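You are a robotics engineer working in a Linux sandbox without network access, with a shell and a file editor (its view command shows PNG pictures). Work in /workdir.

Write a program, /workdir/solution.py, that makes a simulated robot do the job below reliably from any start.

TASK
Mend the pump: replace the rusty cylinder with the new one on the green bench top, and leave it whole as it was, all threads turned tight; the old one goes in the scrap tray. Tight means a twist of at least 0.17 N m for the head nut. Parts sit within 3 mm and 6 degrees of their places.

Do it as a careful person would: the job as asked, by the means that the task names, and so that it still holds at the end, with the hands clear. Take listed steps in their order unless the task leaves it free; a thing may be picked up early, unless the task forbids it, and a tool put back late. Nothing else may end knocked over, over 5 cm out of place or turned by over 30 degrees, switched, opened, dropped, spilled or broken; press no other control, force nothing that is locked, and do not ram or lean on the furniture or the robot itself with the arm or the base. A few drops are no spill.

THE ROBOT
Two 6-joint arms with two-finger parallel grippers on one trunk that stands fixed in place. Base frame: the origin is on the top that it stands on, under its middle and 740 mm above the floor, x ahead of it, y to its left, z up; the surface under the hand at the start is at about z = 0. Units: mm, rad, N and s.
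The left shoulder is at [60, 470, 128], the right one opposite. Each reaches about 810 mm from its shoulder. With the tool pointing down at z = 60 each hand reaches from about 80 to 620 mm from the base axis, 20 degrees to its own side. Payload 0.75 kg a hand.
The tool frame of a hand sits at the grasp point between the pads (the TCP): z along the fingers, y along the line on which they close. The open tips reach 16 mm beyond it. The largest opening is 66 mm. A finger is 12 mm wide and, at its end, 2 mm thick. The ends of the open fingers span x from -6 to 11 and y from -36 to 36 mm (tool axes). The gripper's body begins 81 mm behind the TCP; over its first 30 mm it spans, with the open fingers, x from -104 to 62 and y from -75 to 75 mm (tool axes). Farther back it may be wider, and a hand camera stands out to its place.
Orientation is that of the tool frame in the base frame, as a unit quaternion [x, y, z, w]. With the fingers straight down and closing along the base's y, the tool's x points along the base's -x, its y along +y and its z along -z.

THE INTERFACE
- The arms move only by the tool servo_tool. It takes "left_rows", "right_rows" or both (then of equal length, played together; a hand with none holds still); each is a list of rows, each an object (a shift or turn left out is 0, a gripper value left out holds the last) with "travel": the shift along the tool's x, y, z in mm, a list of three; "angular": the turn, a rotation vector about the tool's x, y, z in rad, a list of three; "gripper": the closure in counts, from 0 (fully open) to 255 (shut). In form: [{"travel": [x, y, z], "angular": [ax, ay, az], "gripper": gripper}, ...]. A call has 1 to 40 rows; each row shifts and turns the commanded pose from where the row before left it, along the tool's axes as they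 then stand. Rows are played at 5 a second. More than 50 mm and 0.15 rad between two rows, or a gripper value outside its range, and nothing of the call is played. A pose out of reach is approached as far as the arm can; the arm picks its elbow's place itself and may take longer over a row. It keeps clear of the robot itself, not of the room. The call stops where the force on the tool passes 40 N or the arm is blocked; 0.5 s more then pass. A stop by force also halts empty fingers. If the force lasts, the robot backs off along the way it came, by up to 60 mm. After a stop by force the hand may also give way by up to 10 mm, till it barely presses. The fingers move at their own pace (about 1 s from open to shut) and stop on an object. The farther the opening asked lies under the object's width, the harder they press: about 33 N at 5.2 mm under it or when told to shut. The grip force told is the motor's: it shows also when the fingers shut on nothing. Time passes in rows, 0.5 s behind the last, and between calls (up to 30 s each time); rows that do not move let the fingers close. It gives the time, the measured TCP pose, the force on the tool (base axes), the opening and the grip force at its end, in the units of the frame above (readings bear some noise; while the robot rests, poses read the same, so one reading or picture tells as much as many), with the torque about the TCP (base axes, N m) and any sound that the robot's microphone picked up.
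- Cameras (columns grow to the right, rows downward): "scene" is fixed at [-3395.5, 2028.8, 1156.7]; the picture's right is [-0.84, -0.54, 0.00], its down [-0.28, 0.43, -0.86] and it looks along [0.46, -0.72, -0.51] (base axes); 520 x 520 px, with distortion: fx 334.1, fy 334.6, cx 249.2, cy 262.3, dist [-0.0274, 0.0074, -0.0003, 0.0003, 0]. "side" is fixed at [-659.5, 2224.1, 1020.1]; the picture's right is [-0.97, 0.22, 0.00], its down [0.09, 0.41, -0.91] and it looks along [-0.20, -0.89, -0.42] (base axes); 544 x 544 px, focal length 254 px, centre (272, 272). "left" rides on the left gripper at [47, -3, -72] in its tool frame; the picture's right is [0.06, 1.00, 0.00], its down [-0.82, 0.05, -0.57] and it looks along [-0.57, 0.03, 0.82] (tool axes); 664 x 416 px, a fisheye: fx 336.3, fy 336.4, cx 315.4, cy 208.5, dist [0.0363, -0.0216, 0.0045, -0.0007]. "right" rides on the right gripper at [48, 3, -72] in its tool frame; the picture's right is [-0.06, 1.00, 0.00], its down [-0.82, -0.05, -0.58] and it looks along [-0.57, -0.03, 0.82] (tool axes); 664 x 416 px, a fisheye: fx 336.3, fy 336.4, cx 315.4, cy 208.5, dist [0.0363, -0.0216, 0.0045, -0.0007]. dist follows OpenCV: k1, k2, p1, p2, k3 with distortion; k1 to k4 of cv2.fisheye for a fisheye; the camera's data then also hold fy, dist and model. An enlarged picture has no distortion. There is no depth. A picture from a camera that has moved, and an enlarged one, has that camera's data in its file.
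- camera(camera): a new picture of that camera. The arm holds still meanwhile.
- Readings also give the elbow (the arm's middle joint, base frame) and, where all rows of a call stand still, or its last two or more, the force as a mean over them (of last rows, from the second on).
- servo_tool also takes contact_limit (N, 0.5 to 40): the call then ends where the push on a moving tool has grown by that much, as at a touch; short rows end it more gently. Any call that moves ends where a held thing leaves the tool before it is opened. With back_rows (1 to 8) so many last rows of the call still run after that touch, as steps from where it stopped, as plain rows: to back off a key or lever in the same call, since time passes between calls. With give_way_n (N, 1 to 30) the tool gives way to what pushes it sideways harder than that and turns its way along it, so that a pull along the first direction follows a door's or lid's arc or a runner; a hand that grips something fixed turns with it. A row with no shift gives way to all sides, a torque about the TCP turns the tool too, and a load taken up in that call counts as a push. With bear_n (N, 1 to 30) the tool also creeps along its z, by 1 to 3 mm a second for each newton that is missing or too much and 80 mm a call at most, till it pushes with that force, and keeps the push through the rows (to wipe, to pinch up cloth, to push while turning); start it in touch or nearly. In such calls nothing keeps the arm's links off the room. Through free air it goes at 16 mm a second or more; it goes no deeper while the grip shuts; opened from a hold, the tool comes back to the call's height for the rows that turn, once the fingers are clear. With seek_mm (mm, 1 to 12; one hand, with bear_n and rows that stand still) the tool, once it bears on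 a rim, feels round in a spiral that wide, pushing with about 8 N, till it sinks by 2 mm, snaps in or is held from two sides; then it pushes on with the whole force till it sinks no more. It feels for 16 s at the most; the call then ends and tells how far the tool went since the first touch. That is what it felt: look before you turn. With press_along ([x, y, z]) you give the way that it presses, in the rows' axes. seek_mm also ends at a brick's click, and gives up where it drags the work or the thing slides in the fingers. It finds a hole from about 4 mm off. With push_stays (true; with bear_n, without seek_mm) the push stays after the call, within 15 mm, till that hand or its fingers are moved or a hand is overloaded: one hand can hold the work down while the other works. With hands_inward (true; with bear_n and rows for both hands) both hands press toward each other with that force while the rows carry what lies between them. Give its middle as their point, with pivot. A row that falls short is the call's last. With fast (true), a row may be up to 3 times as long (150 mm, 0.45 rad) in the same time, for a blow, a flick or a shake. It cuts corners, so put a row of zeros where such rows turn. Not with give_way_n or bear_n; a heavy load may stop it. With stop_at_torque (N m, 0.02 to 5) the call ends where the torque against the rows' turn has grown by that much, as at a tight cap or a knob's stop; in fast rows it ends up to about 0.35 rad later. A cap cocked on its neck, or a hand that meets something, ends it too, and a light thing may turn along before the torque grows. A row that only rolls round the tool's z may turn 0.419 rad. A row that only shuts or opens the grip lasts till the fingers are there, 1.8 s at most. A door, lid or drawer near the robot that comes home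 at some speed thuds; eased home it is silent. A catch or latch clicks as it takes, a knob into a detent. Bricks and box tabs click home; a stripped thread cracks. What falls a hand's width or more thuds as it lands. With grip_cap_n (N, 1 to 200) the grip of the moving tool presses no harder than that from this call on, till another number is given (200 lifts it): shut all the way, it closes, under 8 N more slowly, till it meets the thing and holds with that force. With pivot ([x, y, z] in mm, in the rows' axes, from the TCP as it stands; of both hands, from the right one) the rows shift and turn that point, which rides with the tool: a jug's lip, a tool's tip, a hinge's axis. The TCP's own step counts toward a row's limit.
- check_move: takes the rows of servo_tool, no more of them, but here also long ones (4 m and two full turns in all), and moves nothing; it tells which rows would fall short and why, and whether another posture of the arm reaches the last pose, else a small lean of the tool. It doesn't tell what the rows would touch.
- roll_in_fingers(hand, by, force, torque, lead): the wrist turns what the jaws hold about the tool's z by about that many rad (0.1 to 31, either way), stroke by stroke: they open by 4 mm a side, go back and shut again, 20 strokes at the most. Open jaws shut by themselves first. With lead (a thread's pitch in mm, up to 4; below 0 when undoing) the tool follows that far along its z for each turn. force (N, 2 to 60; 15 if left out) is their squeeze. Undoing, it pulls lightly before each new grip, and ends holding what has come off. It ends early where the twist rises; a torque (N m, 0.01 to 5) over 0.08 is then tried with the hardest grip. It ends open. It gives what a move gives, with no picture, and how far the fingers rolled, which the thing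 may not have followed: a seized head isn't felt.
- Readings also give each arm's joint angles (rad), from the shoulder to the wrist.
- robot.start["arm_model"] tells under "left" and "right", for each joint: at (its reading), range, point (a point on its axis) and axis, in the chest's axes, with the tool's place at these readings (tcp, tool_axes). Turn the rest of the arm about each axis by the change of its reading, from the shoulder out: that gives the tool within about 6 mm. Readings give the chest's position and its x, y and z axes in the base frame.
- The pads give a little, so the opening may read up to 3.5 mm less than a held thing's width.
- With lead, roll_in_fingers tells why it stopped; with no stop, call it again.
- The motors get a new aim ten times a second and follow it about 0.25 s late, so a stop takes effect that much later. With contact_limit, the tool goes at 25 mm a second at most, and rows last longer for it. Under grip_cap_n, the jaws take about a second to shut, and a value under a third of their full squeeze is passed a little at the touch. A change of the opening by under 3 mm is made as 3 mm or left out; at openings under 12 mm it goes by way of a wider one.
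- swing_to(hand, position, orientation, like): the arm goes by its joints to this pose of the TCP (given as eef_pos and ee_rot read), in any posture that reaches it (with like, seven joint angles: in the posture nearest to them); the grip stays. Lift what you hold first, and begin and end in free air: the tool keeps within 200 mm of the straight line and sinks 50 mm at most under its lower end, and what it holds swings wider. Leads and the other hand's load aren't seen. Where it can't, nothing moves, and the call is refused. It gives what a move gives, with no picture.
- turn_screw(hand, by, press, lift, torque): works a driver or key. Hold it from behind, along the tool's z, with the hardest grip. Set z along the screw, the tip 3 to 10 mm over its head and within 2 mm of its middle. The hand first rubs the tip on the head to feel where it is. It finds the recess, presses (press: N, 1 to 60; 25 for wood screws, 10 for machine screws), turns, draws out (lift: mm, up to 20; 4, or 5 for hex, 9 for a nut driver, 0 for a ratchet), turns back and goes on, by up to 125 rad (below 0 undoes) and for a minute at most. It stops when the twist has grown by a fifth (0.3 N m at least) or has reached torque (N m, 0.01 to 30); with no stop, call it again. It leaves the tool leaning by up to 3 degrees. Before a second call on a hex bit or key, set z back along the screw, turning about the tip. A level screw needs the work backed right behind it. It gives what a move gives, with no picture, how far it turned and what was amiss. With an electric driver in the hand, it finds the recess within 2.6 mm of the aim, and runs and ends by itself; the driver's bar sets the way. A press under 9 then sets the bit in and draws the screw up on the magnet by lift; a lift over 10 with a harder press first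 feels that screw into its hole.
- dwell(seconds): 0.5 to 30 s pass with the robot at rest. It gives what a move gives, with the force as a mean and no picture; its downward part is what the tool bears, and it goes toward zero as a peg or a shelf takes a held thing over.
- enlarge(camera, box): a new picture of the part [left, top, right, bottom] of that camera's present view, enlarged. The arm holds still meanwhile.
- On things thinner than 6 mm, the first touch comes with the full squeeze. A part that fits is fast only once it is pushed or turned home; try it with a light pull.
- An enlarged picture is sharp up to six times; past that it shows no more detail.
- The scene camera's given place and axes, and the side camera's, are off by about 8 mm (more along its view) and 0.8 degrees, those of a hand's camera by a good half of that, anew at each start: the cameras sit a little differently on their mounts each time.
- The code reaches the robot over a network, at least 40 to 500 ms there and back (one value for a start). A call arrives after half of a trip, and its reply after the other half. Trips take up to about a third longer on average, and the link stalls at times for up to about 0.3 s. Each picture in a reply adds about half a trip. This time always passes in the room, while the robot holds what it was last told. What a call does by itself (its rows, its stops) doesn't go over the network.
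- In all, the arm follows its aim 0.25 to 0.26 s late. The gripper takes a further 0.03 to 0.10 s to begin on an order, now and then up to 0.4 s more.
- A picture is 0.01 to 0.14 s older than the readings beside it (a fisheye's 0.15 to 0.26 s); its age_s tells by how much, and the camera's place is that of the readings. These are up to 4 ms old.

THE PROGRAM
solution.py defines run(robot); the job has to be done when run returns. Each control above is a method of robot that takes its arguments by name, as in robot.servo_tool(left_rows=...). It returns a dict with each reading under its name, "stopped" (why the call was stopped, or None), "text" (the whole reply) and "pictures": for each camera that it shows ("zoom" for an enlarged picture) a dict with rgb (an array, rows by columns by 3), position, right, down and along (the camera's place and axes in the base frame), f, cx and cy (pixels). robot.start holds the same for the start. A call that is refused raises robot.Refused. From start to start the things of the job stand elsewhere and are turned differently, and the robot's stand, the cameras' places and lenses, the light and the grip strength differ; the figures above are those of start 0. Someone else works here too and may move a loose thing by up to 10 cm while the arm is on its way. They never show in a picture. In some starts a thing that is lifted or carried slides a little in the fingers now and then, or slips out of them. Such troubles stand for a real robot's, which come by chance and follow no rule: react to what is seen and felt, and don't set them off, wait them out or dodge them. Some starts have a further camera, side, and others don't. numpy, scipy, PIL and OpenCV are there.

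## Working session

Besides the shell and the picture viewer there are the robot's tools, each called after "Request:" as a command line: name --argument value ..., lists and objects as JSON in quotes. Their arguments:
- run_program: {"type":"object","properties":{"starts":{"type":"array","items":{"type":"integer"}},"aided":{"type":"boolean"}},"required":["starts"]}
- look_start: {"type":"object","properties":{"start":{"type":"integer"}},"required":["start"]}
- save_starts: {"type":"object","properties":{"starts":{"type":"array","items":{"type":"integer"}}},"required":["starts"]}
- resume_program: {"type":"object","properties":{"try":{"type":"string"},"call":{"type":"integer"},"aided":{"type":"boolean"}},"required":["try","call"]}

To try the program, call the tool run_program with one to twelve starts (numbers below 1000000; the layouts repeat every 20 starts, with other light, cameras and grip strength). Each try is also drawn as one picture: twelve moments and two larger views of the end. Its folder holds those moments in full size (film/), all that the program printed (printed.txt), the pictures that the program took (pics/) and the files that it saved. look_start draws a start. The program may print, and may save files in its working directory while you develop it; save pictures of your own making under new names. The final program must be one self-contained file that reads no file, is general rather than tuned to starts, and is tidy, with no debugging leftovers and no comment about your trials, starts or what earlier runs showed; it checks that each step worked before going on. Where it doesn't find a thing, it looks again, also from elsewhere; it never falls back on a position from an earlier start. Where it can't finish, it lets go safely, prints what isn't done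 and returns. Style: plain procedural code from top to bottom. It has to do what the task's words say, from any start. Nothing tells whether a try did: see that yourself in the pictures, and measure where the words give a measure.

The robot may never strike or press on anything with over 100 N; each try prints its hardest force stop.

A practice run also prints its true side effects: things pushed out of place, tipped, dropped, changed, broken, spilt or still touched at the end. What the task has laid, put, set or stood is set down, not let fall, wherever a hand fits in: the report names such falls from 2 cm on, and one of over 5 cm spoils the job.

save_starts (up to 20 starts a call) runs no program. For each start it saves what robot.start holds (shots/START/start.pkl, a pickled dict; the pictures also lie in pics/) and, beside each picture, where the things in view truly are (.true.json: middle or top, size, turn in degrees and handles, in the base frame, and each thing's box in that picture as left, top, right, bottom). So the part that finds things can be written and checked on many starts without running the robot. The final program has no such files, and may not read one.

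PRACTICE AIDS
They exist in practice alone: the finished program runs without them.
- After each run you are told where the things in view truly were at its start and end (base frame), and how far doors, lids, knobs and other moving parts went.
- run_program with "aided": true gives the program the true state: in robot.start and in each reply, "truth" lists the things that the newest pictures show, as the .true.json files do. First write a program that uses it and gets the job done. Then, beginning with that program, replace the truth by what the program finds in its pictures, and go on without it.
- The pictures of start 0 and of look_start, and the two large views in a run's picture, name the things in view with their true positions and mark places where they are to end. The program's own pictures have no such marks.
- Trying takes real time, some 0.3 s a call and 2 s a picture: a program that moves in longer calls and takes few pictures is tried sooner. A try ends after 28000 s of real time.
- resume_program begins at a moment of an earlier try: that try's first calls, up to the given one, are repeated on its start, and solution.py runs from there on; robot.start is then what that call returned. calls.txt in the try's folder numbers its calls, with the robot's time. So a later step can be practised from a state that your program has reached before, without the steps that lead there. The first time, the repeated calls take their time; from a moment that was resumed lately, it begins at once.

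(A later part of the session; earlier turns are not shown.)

Request:
run_program --starts '[206,207,208,209,210,211]'

```text
start 206: the program ran to its end; ended at 1711 s after 853 calls; force stops 0; side effects: none; picture: runs/051_start206/film.png
truly, at the start (base frame, mm): cylinder middle [211.0, -227.0, 25.0], turned 131.0 degrees; head cover middle [175.0, 125.0, 176.0], turned -90.0 degrees; cylinder middle [175.0, -65.0, 125.0], turned -90.0 degrees; valve plate middle [175.0, -65.0, 154.0], turned -90.0 degrees; head gasket middle [175.0, -65.0, 160.0], turned -90.0 degrees; head cover middle [175.0, -65.0, 175.0], turned -90.0 degrees; copper pipe middle [175.0, 30.0, 203.0], turned -90.0 degrees; head nut middle [136.0, 125.0, 194.0], turned -90.0 degrees; head nut middle [214.0, 125.0, 194.0], turned -90.0 degrees; head nut middle [136.0, -65.0, 194.0], turned -90.0 degrees; head nut middle [214.0, -65.0, 194.0], turned -90.0 degrees; pump scrap top [355.0, 140.0, 4.0], turned 113.0 degrees; leaflet middle [370.0, -303.0, 133.0], turned -92.0 degrees; scrap tray middle [355.0, 140.0, 13.0], turned 113.0 degrees
truly, at the end (base frame, mm): cylinder middle [175.0, 125.0, 125.0], turned 117.0 degrees; valve plate middle [174.0, 125.0, 154.0], turned -90.0 degrees; head gasket middle [174.0, 124.0, 160.0], turned 90.0 degrees; head cover middle [175.0, 124.0, 175.0], turned -90.0 degrees; cylinder middle [175.0, -65.0, 125.0], turned -90.0 degrees; valve plate middle [175.0, -65.0, 154.0], turned -90.0 degrees; head gasket middle [175.0, -65.0, 160.0], turned -90.0 degrees; head cover middle [175.0, -65.0, 175.0], turned -90.0 degrees; copper pipe middle [175.0, 29.0, 203.0], turned -90.0 degrees; head nut middle [136.0, 125.0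, 194.0], turned 49.0 degrees; head nut middle [214.0, 125.0, 194.0], turned -6.0 degrees; head nut middle [136.0, -65.0, 194.0], turned -90.0 degrees; head nut middle [214.0, -65.0, 194.0], turned -90.0 degrees; rusty cylinder middle [354.0, 141.0, 29.0], turned -60.0 degrees; pump scrap top [355.0, 140.0, 4.0], turned 113.0 degrees; leaflet middle [370.0, -303.0, 133.0], turned -92.0 degrees
Setback: the pipe slipped out of the fingers.
Setback: the gasket slipped out of the fingers.
Setback: the gasket slipped out of the fingers.
Setback: the plate slipped out of the fingers.
Setback: the gasket slipped out of the fingers.
The pump is mended.

start 207: the program ran to its end; ended at 1150 s after 548 calls; force stops 0; side effects: none; picture: runs/051_start207/film.png
truly, at the start (base frame, mm): cylinder middle [120.0, -334.0, 25.0], turned -121.0 degrees; valve plate middle [125.0, 75.0, 154.0], turned -90.0 degrees; head gasket middle [125.0, 75.0, 160.0], turned -90.0 degrees; head cover middle [125.0, 75.0, 176.0], turned -90.0 degrees; cylinder middle [125.0, -115.0, 125.0], turned -90.0 degrees; valve plate middle [125.0, -115.0, 154.0], turned -90.0 degrees; head gasket middle [125.0, -115.0, 160.0], turned -90.0 degrees; head cover middle [125.0, -115.0, 175.0], turned -90.0 degrees; copper pipe middle [125.0, -20.0, 203.0], turned -90.0 degrees; head nut middle [86.0, 75.0, 194.0], turned -90.0 degrees; head nut middle [164.0, 75.0, 194.0], turned -90.0 degrees; head nut middle [86.0, -115.0, 194.0], turned -90.0 degrees; head nut middle [164.0, -115.0, 194.0], turned -90.0 degrees; rusty cylinder middle [125.0, 75.0, 125.0], turned -90.0 degrees; pump scrap top [178.0, 286.0, 4.0], turned -94.0 degrees; leaflet middle [324.0, -361.0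, 133.0], turned -91.0 degrees
truly, at the end (base frame, mm): cylinder middle [126.0, 75.0, 125.0], turned -28.0 degrees; valve plate middle [125.0, 75.0, 154.0], turned -90.0 degrees; head gasket middle [125.0, 75.0, 160.0], turned -90.0 degrees; head cover middle [125.0, 75.0, 175.0], turned -90.0 degrees; cylinder middle [125.0, -115.0, 125.0], turned -90.0 degrees; valve plate middle [125.0, -115.0, 154.0], turned -90.0 degrees; head gasket middle [125.0, -115.0, 160.0], turned -90.0 degrees; head cover middle [125.0, -115.0, 175.0], turned -90.0 degrees; copper pipe middle [125.0, -20.0, 203.0], turned -90.0 degrees; head nut middle [86.0, 75.0, 194.0], turned 3.0 degrees; head nut middle [164.0, 75.0, 194.0], turned 43.0 degrees; head nut middle [86.0, -115.0, 194.0], turned -90.0 degrees; head nut middle [164.0, -115.0, 194.0], turned -90.0 degrees; rusty cylinder middle [178.0, 285.0, 29.0], turned -90.0 degrees; pump scrap top [178.0, 286.0, 4.0], turned -94.0 degrees; leaflet middle [324.0, -361.0, 133.0], turned -91.0 degrees
The pump is mended.

start 208: the program ran to its end; ended at 1087 s after 535 calls; force stops 0; side effects: none; picture: runs/051_start208/film.png
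truly, at the start (base frame, mm): cylinder middle [206.0, -213.0, 25.0], turned 109.0 degrees; head gasket middle [175.0, 125.0, 160.0], turned -90.0 degrees; head cover middle [175.0, 125.0, 176.0], turned -90.0 degrees; cylinder middle [175.0, -65.0, 125.0], turned -90.0 degrees; valve plate middle [175.0, -65.0, 154.0], turned -90.0 degrees; head gasket middle [175.0, -65.0, 160.0], turned -90.0 degrees; head cover middle [175.0, -65.0, 175.0], turned -90.0 degrees; copper pipe middle [175.0, 30.0, 203.0], turned -90.0 degrees; head nut middle [136.0, 125.0, 194.0], turned -90.0 degrees; head nut middle [214.0, 125.0, 194.0], turned -90.0 degrees; head nut middle [214.0, -65.0, 194.0], turned -90.0 degrees; rusty cylinder middle [175.0, 125.0, 125.0], turned -90.0 degrees; pump scrap top [300.0, 250.0, 4.0], turned -70.0 degrees; scrap tray middle [300.0, 250.0, 13.0], turned -70.0 degrees; leaflet middle [400.0, -229.0, 133.0], turned -90.0 degrees
truly, at the end (base frame, mm): cylinder middle [175.0, 125.0, 125.0], turned 83.0 degrees; valve plate middle [175.0, 125.0, 154.0], turned -90.0 degrees; head gasket middle [175.0, 124.0, 160.0], turned -90.0 degrees; head cover middle [175.0, 125.0, 175.0], turned -90.0 degrees; cylinder middle [175.0, -65.0, 125.0], turned -90.0 degrees; valve plate middle [175.0, -65.0, 154.0], turned -90.0 degrees; head gasket middle [175.0, -65.0, 160.0], turned -90.0 degrees; head cover middle [175.0, -65.0, 175.0], turned -90.0 degrees; copper pipe middle [176.0, 30.0, 203.0], turned -90.0 degrees; head nut middle [136.0, 125.0, 194.0], turned -20.0 degrees; head nut middle [214.0, 125.0, 194.0], turned 43.0 degrees; head nut middle [136.0, -65.0, 194.0], turned -90.0 degrees; head nut middle [214.0, -65.0, 194.0], turned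 -90.0 degrees; rusty cylinder middle [300.0, 249.0, 29.0], turned -90.0 degrees; pump scrap top [301.0, 250.0, 4.0], turned -70.0 degrees; leaflet middle [400.0, -229.0, 133.0], turned -90.0 degrees
The pump is mended.

start 209: the program ran to its end; ended at 1002 s after 540 calls; force stops 0; side effects: none; picture: runs/051_start209/film.png
truly, at the start (base frame, mm): cylinder middle [30.0, -242.0, 25.0], turned 57.0 degrees; head gasket middle [175.0, 125.0, 160.0], turned -90.0 degrees; head cover middle [175.0, 125.0, 176.0], turned -90.0 degrees; cylinder middle [175.0, -65.0, 125.0], turned -90.0 degrees; valve plate middle [175.0, -65.0, 154.0], turned -90.0 degrees; head gasket middle [175.0, -65.0, 160.0], turned -90.0 degrees; head cover middle [175.0, -65.0, 175.0], turned -90.0 degrees; copper pipe middle [175.0, 30.0, 203.0], turned -90.0 degrees; head nut middle [136.0, 125.0, 194.0], turned -90.0 degrees; head nut middle [214.0, 125.0, 194.0], turned -90.0 degrees; head nut middle [136.0, -65.0, 194.0], turned -90.0 degrees; head nut middle [214.0, -65.0, 194.0], turned -90.0 degrees; rusty cylinder middle [175.0, 125.0, 125.0], turned -90.0 degrees; pump scrap top [291.0, 281.0, 4.0], turned -70.0 degrees; scrap tray middle [291.0, 281.0, 13.0], turned -70.0 degrees; leaflet middle [377.0, -193.0, 133.0], turned -88.0 degrees
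truly, at the end (base frame, mm): cylinder middle [175.0, 125.0, 125.0], turned 46.0 degrees; valve plate middle [175.0, 125.0, 154.0], turned -90.0 degrees; head gasket middle [175.0, 124.0, 160.0], turned -90.0 degrees; head cover middle [175.0, 124.0, 175.0], turned -90.0 degrees; cylinder middle [175.0, -65.0, 125.0], turned -90.0 degrees; valve plate middle [175.0, -65.0, 154.0], turned -90.0 degrees; head gasket middle [175.0, -65.0, 160.0], turned -90.0 degrees; head cover middle [175.0, -65.0, 175.0], turned -90.0 degrees; copper pipe middle [175.0, 30.0, 203.0], turned -90.0 degrees; head nut middle [136.0, 125.0, 194.0], turned -61.0 degrees; head nut middle [214.0, 125.0, 194.0], turned 59.0 degrees; head nut middle [136.0, -65.0, 194.0], turned -90.0 degrees; head nut middle [214.0, -65.0, 194.0], turned -90.0 degrees; rusty cylinder middle [296.0, 282.0, 29.0], turned -75.0 degrees; pump scrap top [292.0, 281.0, 4.0], turned -70.0 degrees; leaflet middle [377.0, -193.0, 133.0], turned -88.0 degrees
The pump is mended.

start 210: the program ran to its end; ended at 1561 s after 795 calls; force stops 0; side effects: none; picture: runs/051_start210/film.png
truly, at the start (base frame, mm): cylinder middle [96.0, -288.0, 25.0], turned 46.0 degrees; valve plate middle [125.0, 75.0, 154.0], turned -90.0 degrees; head gasket middle [125.0, 75.0, 160.0], turned -90.0 degrees; head cover middle [125.0, 75.0, 176.0], turned -90.0 degrees; cylinder middle [125.0, -115.0, 125.0], turned -90.0 degrees; valve plate middle [125.0, -115.0, 154.0], turned -90.0 degrees; head gasket middle [125.0, -115.0, 160.0], turned -90.0 degrees; head cover middle [125.0, -115.0, 175.0], turned -90.0 degrees; copper pipe middle [125.0, -20.0, 203.0], turned -90.0 degrees; head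 nut middle [86.0, 75.0, 194.0], turned -90.0 degrees; head nut middle [164.0, 75.0, 194.0], turned -90.0 degrees; head nut middle [86.0, -115.0, 194.0], turned -90.0 degrees; head nut middle [164.0, -115.0, 194.0], turned -90.0 degrees; rusty cylinder middle [125.0, 75.0, 125.0], turned -90.0 degrees; pump scrap top [108.0, 280.0, 4.0], turned -118.0 degrees; leaflet middle [349.0, -303.0, 133.0], turned -90.0 degrees
truly, at the end (base frame, mm): cylinder middle [125.0, 76.0, 125.0], turned 125.0 degrees; valve plate middle [125.0, 74.0, 154.0], turned -90.0 degrees; head gasket middle [126.0, 75.0, 160.0], turned -90.0 degrees; head cover middle [126.0, 75.0, 175.0], turned -90.0 degrees; cylinder middle [125.0, -115.0, 125.0], turned -90.0 degrees; valve plate middle [125.0, -115.0, 154.0], turned -90.0 degrees; head gasket middle [125.0, -115.0, 160.0], turned -90.0 degrees; head cover middle [125.0, -115.0, 175.0], turned -90.0 degrees; copper pipe middle [126.0, -20.0, 203.0], turned -90.0 degrees; head nut middle [86.0, 75.0, 194.0], turned 16.0 degrees; head nut middle [164.0, 75.0, 194.0], turned 57.0 degrees; head nut middle [86.0, -115.0, 194.0], turned -90.0 degrees; head nut middle [164.0, -115.0, 194.0], turned -90.0 degrees; rusty cylinder middle [107.0, 278.0, 29.0], turned -90.0 degrees; pump scrap top [108.0, 280.0, 4.0], turned -118.0 degrees; leaflet middle [349.0, -303.0, 133.0], turned -90.0 degrees
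Setback: the gasket slipped out of the fingers.
Setback: the cover slipped out of the fingers.
Setback: the cover is not where it was.
The pump is mended.

start 211: the program ran to its end; ended at 1027 s after 554 calls; force stops 0; side effects: none; picture: runs/051_start211/film.png
truly, at the start (base frame, mm): cylinder middle [153.0, -361.0, 25.0], turned -144.0 degrees; head cover middle [125.0, 25.0, 176.0], turned -90.0 degrees; cylinder middle [125.0, -165.0, 125.0], turned -90.0 degrees; valve plate middle [125.0, -165.0, 154.0], turned -90.0 degrees; head gasket middle [125.0, -165.0, 160.0], turned -90.0 degrees; head cover middle [125.0, -165.0, 175.0], turned -90.0 degrees; copper pipe middle [125.0, -70.0, 203.0], turned -90.0 degrees; pump scrap top [36.0, 189.0, 4.0], turned -60.0 degrees; leaflet middle [330.0, -401.0, 133.0], turned -91.0 degrees; chip shield middle [150.0, 640.0, 29.0], turned 0.0 degrees; collet block middle [150.0, 690.0, 9.0], turned -90.0 degrees
truly, at the end (base frame, mm): cylinder middle [125.0, 26.0, 125.0], turned -35.0 degrees; valve plate middle [125.0, 25.0, 154.0], turned -90.0 degrees; head gasket middle [126.0, 25.0, 160.0], turned -90.0 degrees; head cover middle [126.0, 25.0, 175.0], turned -90.0 degrees; cylinder middle [125.0, -165.0, 125.0], turned -90.0 degrees; valve plate middle [125.0, -165.0, 154.0], turned -90.0 degrees; head gasket middle [125.0, -165.0, 160.0], turned -90.0 degrees; head cover middle [125.0, -165.0, 175.0], turned -90.0 degrees; copper pipe middle [125.0, -69.0, 203.0], turned -90.0 degrees; head nut middle [86.0, 25.0, 194.0], turned -22.0 degrees; head nut middle [164.0, 25.0, 194.0], turned 25.0 degrees; head nut middle [86.0, -165.0, 194.0], turned -90.0 degrees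; head nut middle [164.0, -165.0, 194.0], turned -90.0 degrees; rusty cylinder middle [36.0, 188.0, 29.0], turned -45.0 degrees; pump scrap top [36.0, 189.0, 4.0], turned -60.0 degrees; leaflet middle [330.0, -401.0, 133.0], turned -91.0 degrees
The pump is mended.
```

```bash
cd /workdir && cat > /tmp/sheet.py <<'P'
import sys,glob,cv2,numpy as np
run,out,a,b,step=sys.argv[1],sys.argv[2],int(sys.argv[3]),int(sys.argv[4]),int(sys.argv[5])
fs=[f for f in sorted(glob.glob(f'/workdir/runs/{run}/pics/*.png')) if 'scene' not in f and 'side' not in f]
print(len(fs))
fs=fs[a:b or None:step]
ims=[]
for f in fs:
    im=cv2.resize(cv2.imread(f),None,fx=0.36,fy=0.36,interpolation=cv2.INTER_AREA)
    cv2.putText(im,f.split('/')[-1][:-4],(3,12),0,0.4,(0,255,255),1); ims.append(im)
c=7
while len(ims)%c: ims.append(ims[0]*0)
cv2.imwrite(out,np.vstack([np.hstack(ims[i:i+c]) for i in range(0,len(ims),c)]))
P
python3 /tmp/sheet.py 051_start206 v/s206.png -98 -28 1; python3 /tmp/sheet.py 050_start201 v/s201.png -84 -28 1
```

```text
197
138
```

View /workdir/v/s206.png

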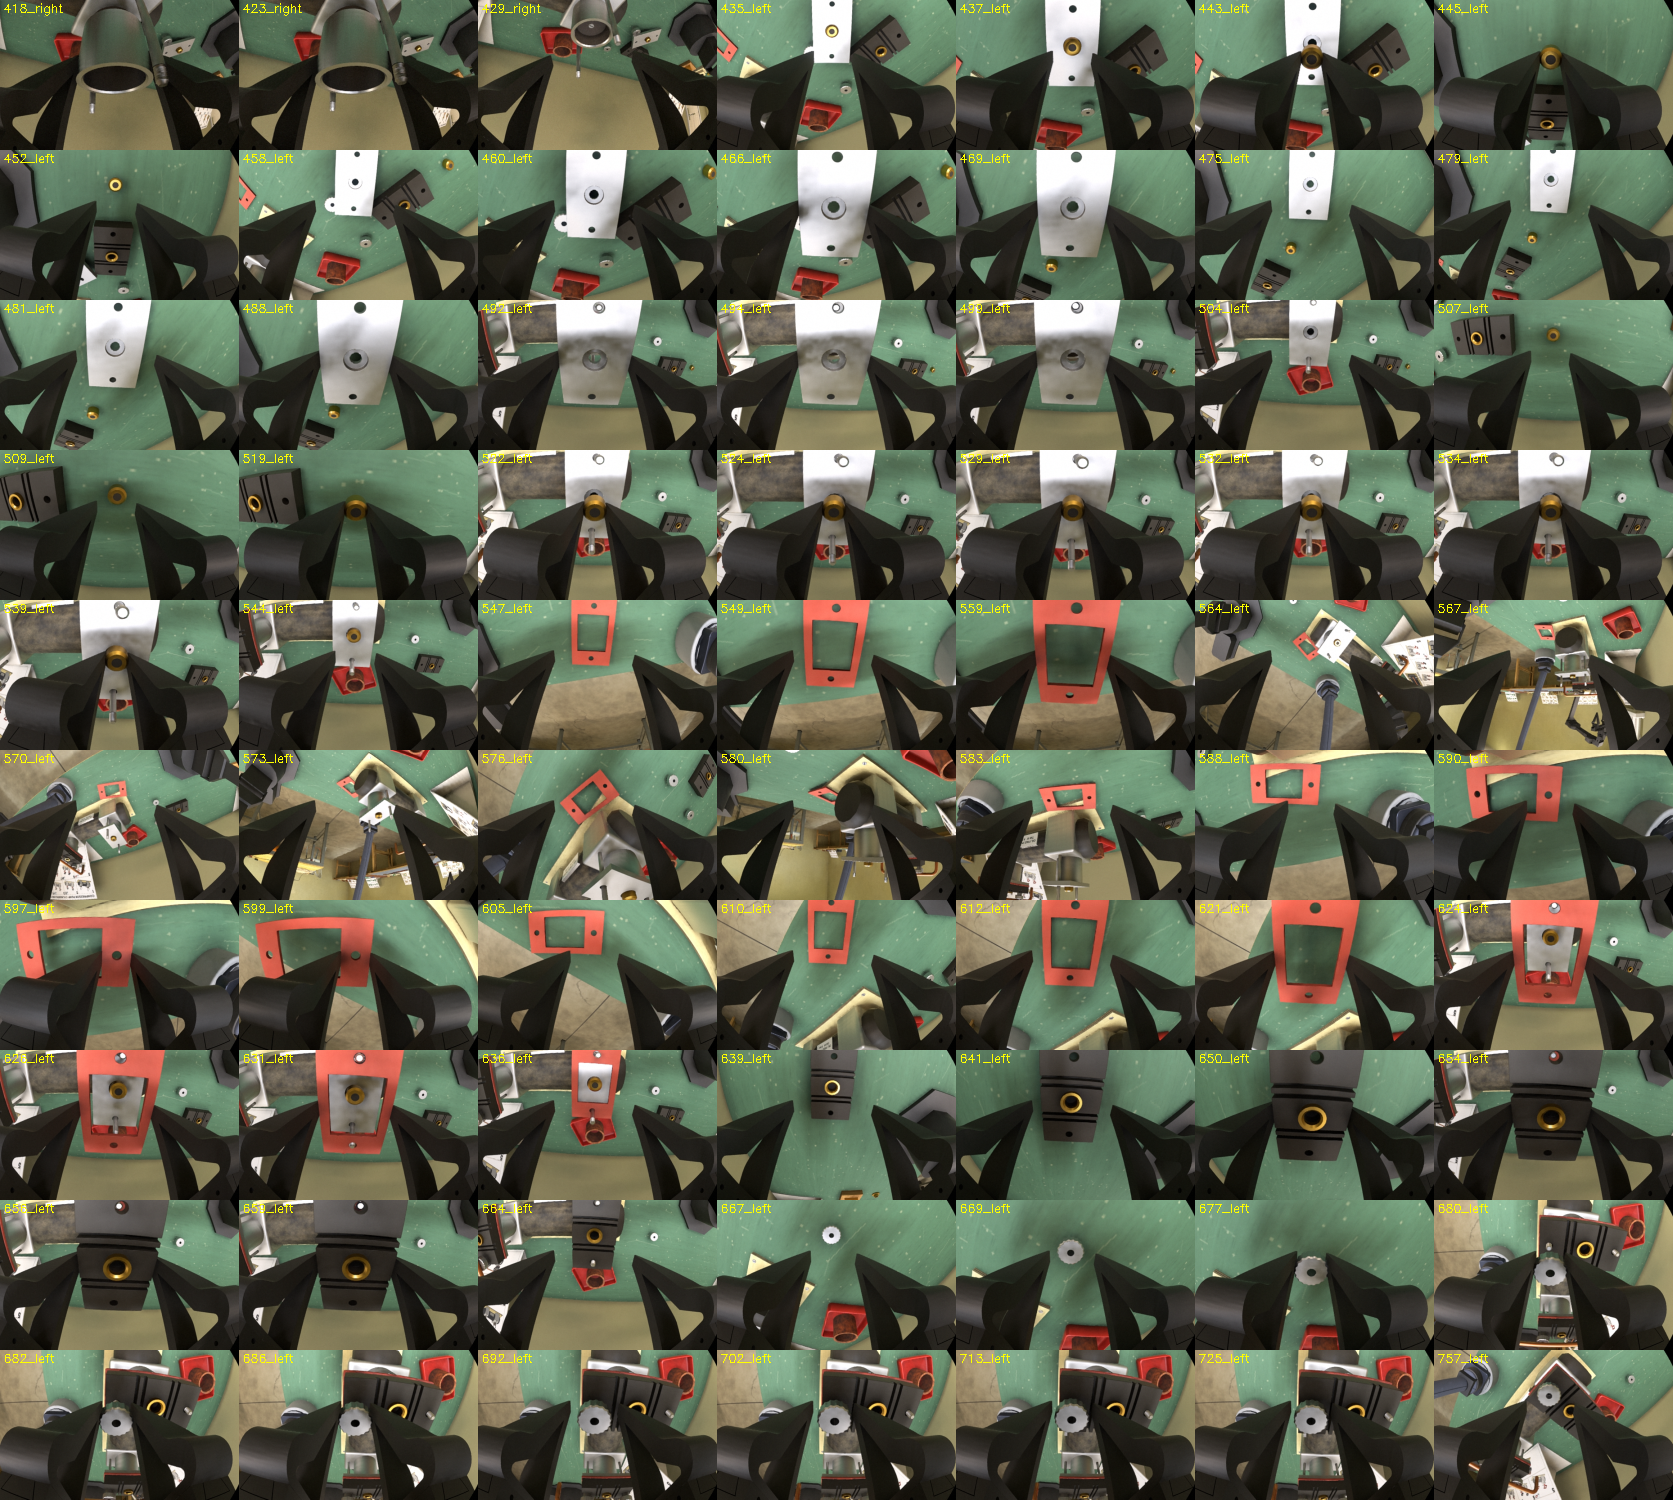

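```bash
cd /workdir && cat > /tmp/valve.py <<'P'
import glob,cv2,numpy as np
rows=[];ends=[]
for run in sorted(glob.glob('/workdir/runs/05[01]_start*')):
    fs=[f for f in sorted(glob.glob(run+'/pics/*.png')) if 'scene' not in f and 'side' not in f]
    n=run[-3:]
    a={'205':-68,'206':-65,'210':-88,'201':-60}.get(n,-52)
    row=[]
    for f in fs[a:a+9]:
        im=cv2.resize(cv2.imread(f)[:300,150:490],None,fx=0.5,fy=0.5,interpolation=cv2.INTER_AREA)
        cv2.putText(im,n+' '+f.split('/')[-1][:-4],(3,12),0,0.4,(0,255,255),1); row.append(im)
    rows.append(np.hstack(row))
    im=cv2.resize(cv2.imread(fs[-1]),None,fx=0.8,fy=0.8,interpolation=cv2.INTER_AREA)
    cv2.putText(im,n+' '+fs[-1].split('/')[-1][:-4],(3,14),0,0.5,(0,255,255),1); ends.append(im)
cv2.imwrite('/workdir/v/valves.png',np.vstack(rows))
cv2.imwrite('/workdir/v/ends.png',np.vstack([np.hstack(ends[i:i+3]) for i in range(0,12,3)]))
P
python3 /tmp/valve.py
```

```text
(no output)
```

View /workdir/v/valves.png

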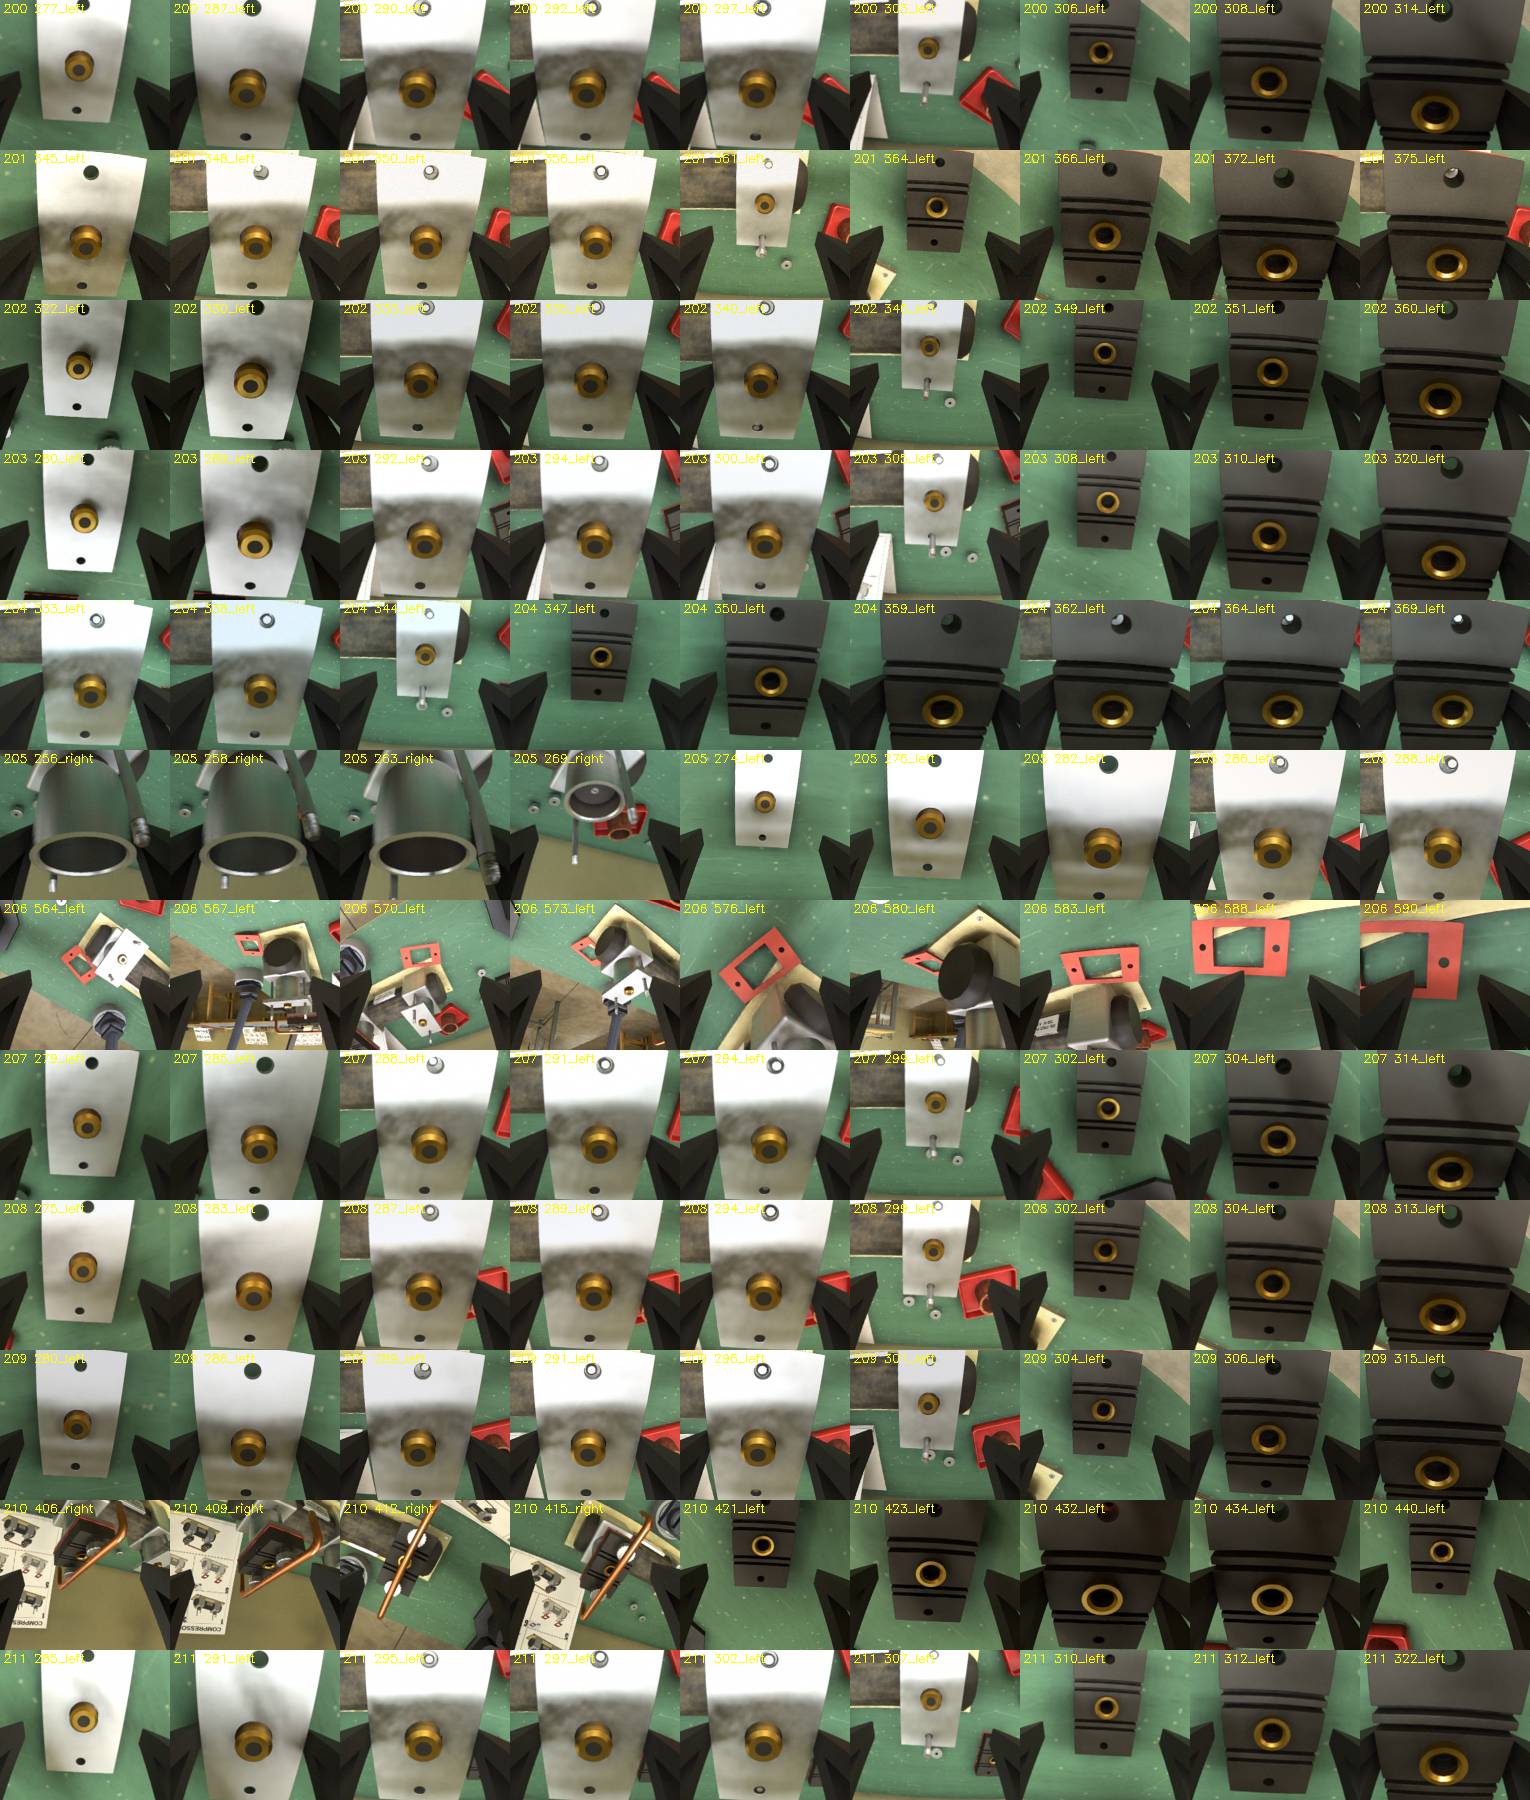

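View /workdir/v/ends.png

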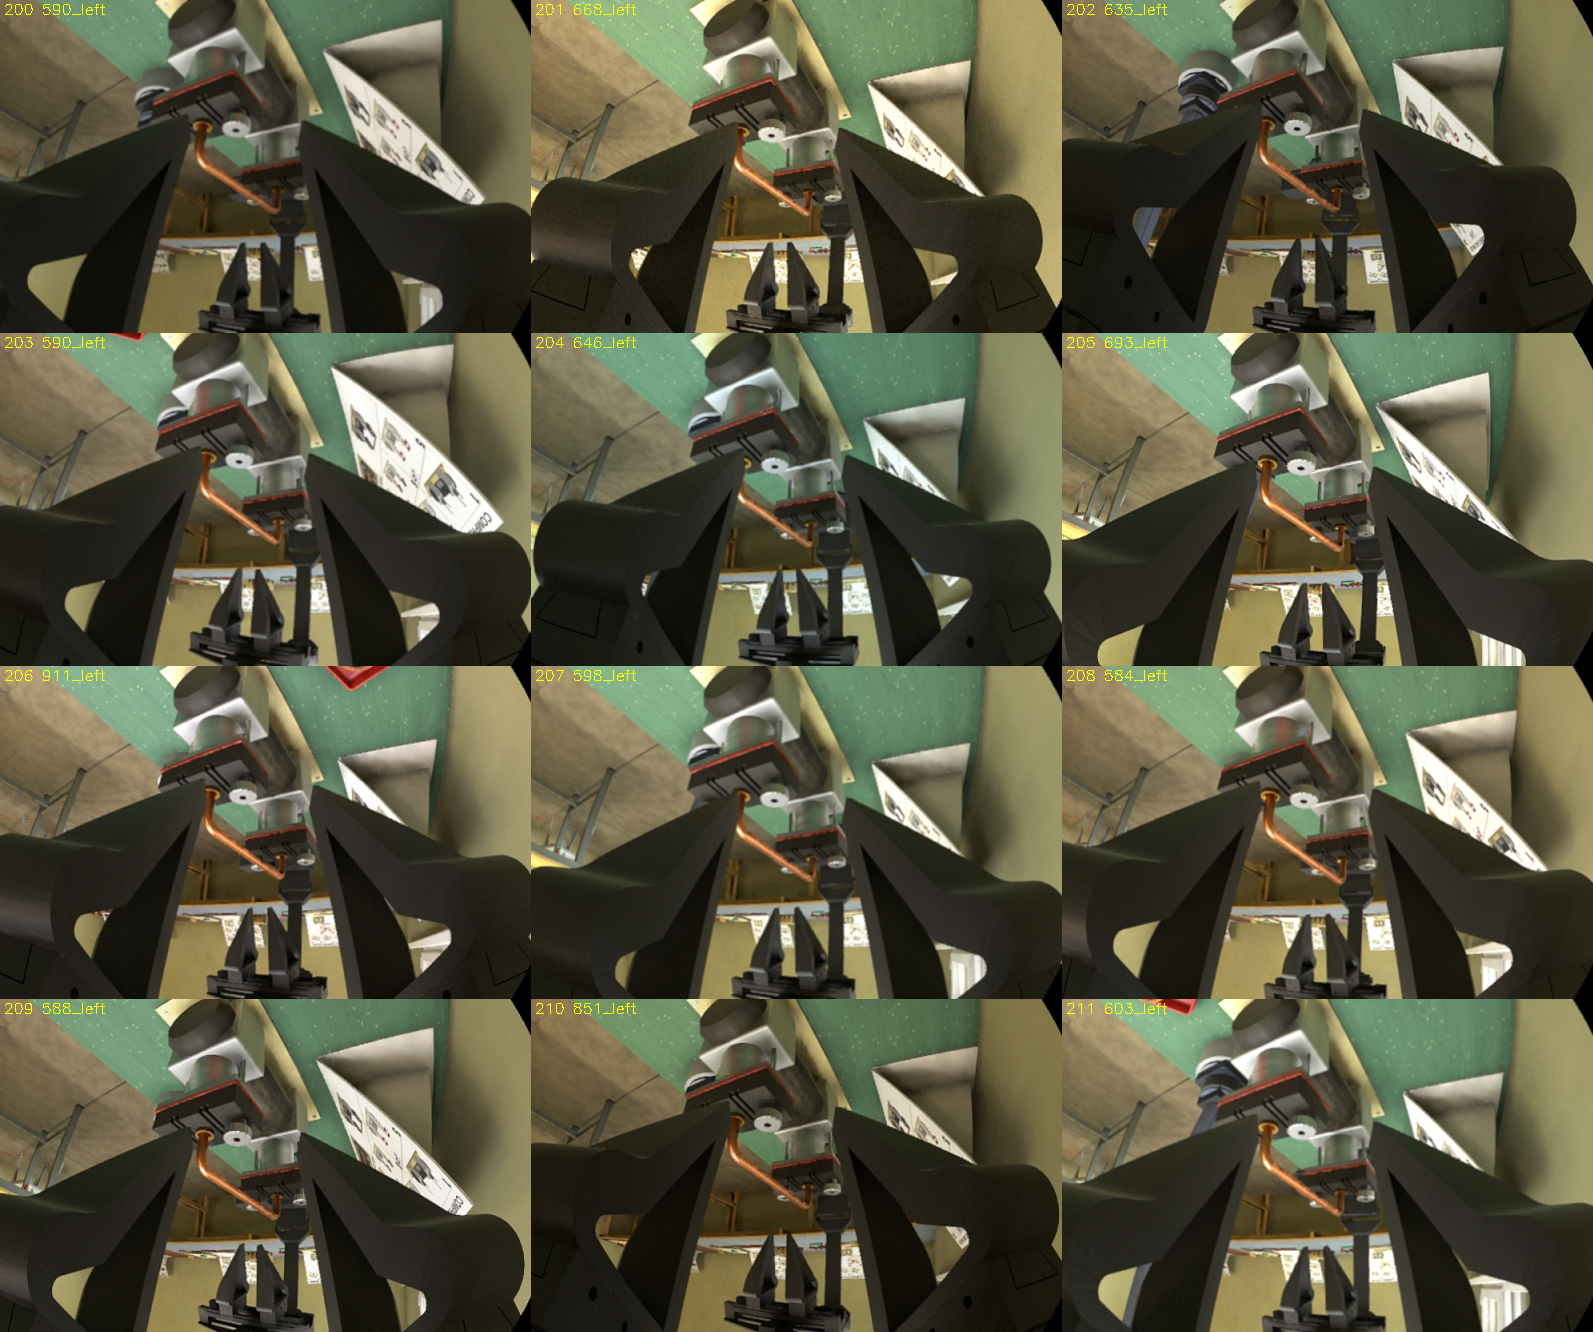

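```bash
cd /workdir && python3 - <<'P'
import glob,cv2,numpy as np
def fs(run): return [f for f in sorted(glob.glob(f'/workdir/runs/{run}/pics/*.png')) if 'scene' not in f and 'side' not in f]
a=fs('051_start210')[-76:-44]
row=[]
for f in a:
    im=cv2.resize(cv2.imread(f)[:300,150:490],None,fx=0.5,fy=0.5,interpolation=cv2.INTER_AREA)
    cv2.putText(im,'210 '+f.split('/')[-1][:-4],(3,12),0,0.4,(0,255,255),1); row.append(im)
top=np.vstack([np.hstack(row[i:i+8]) for i in range(0,32,8)])
b=fs('050_start202')
bot=np.hstack([cv2.imread(b[-2]),cv2.imread(b[-12])])
bot=np.pad(bot,((0,0),(0,top.shape[1]-bot.shape[1]),(0,0)))
cv2.imwrite('/workdir/v/chk.png',np.vstack([top,bot]))
P
```

```text
(no output)
```

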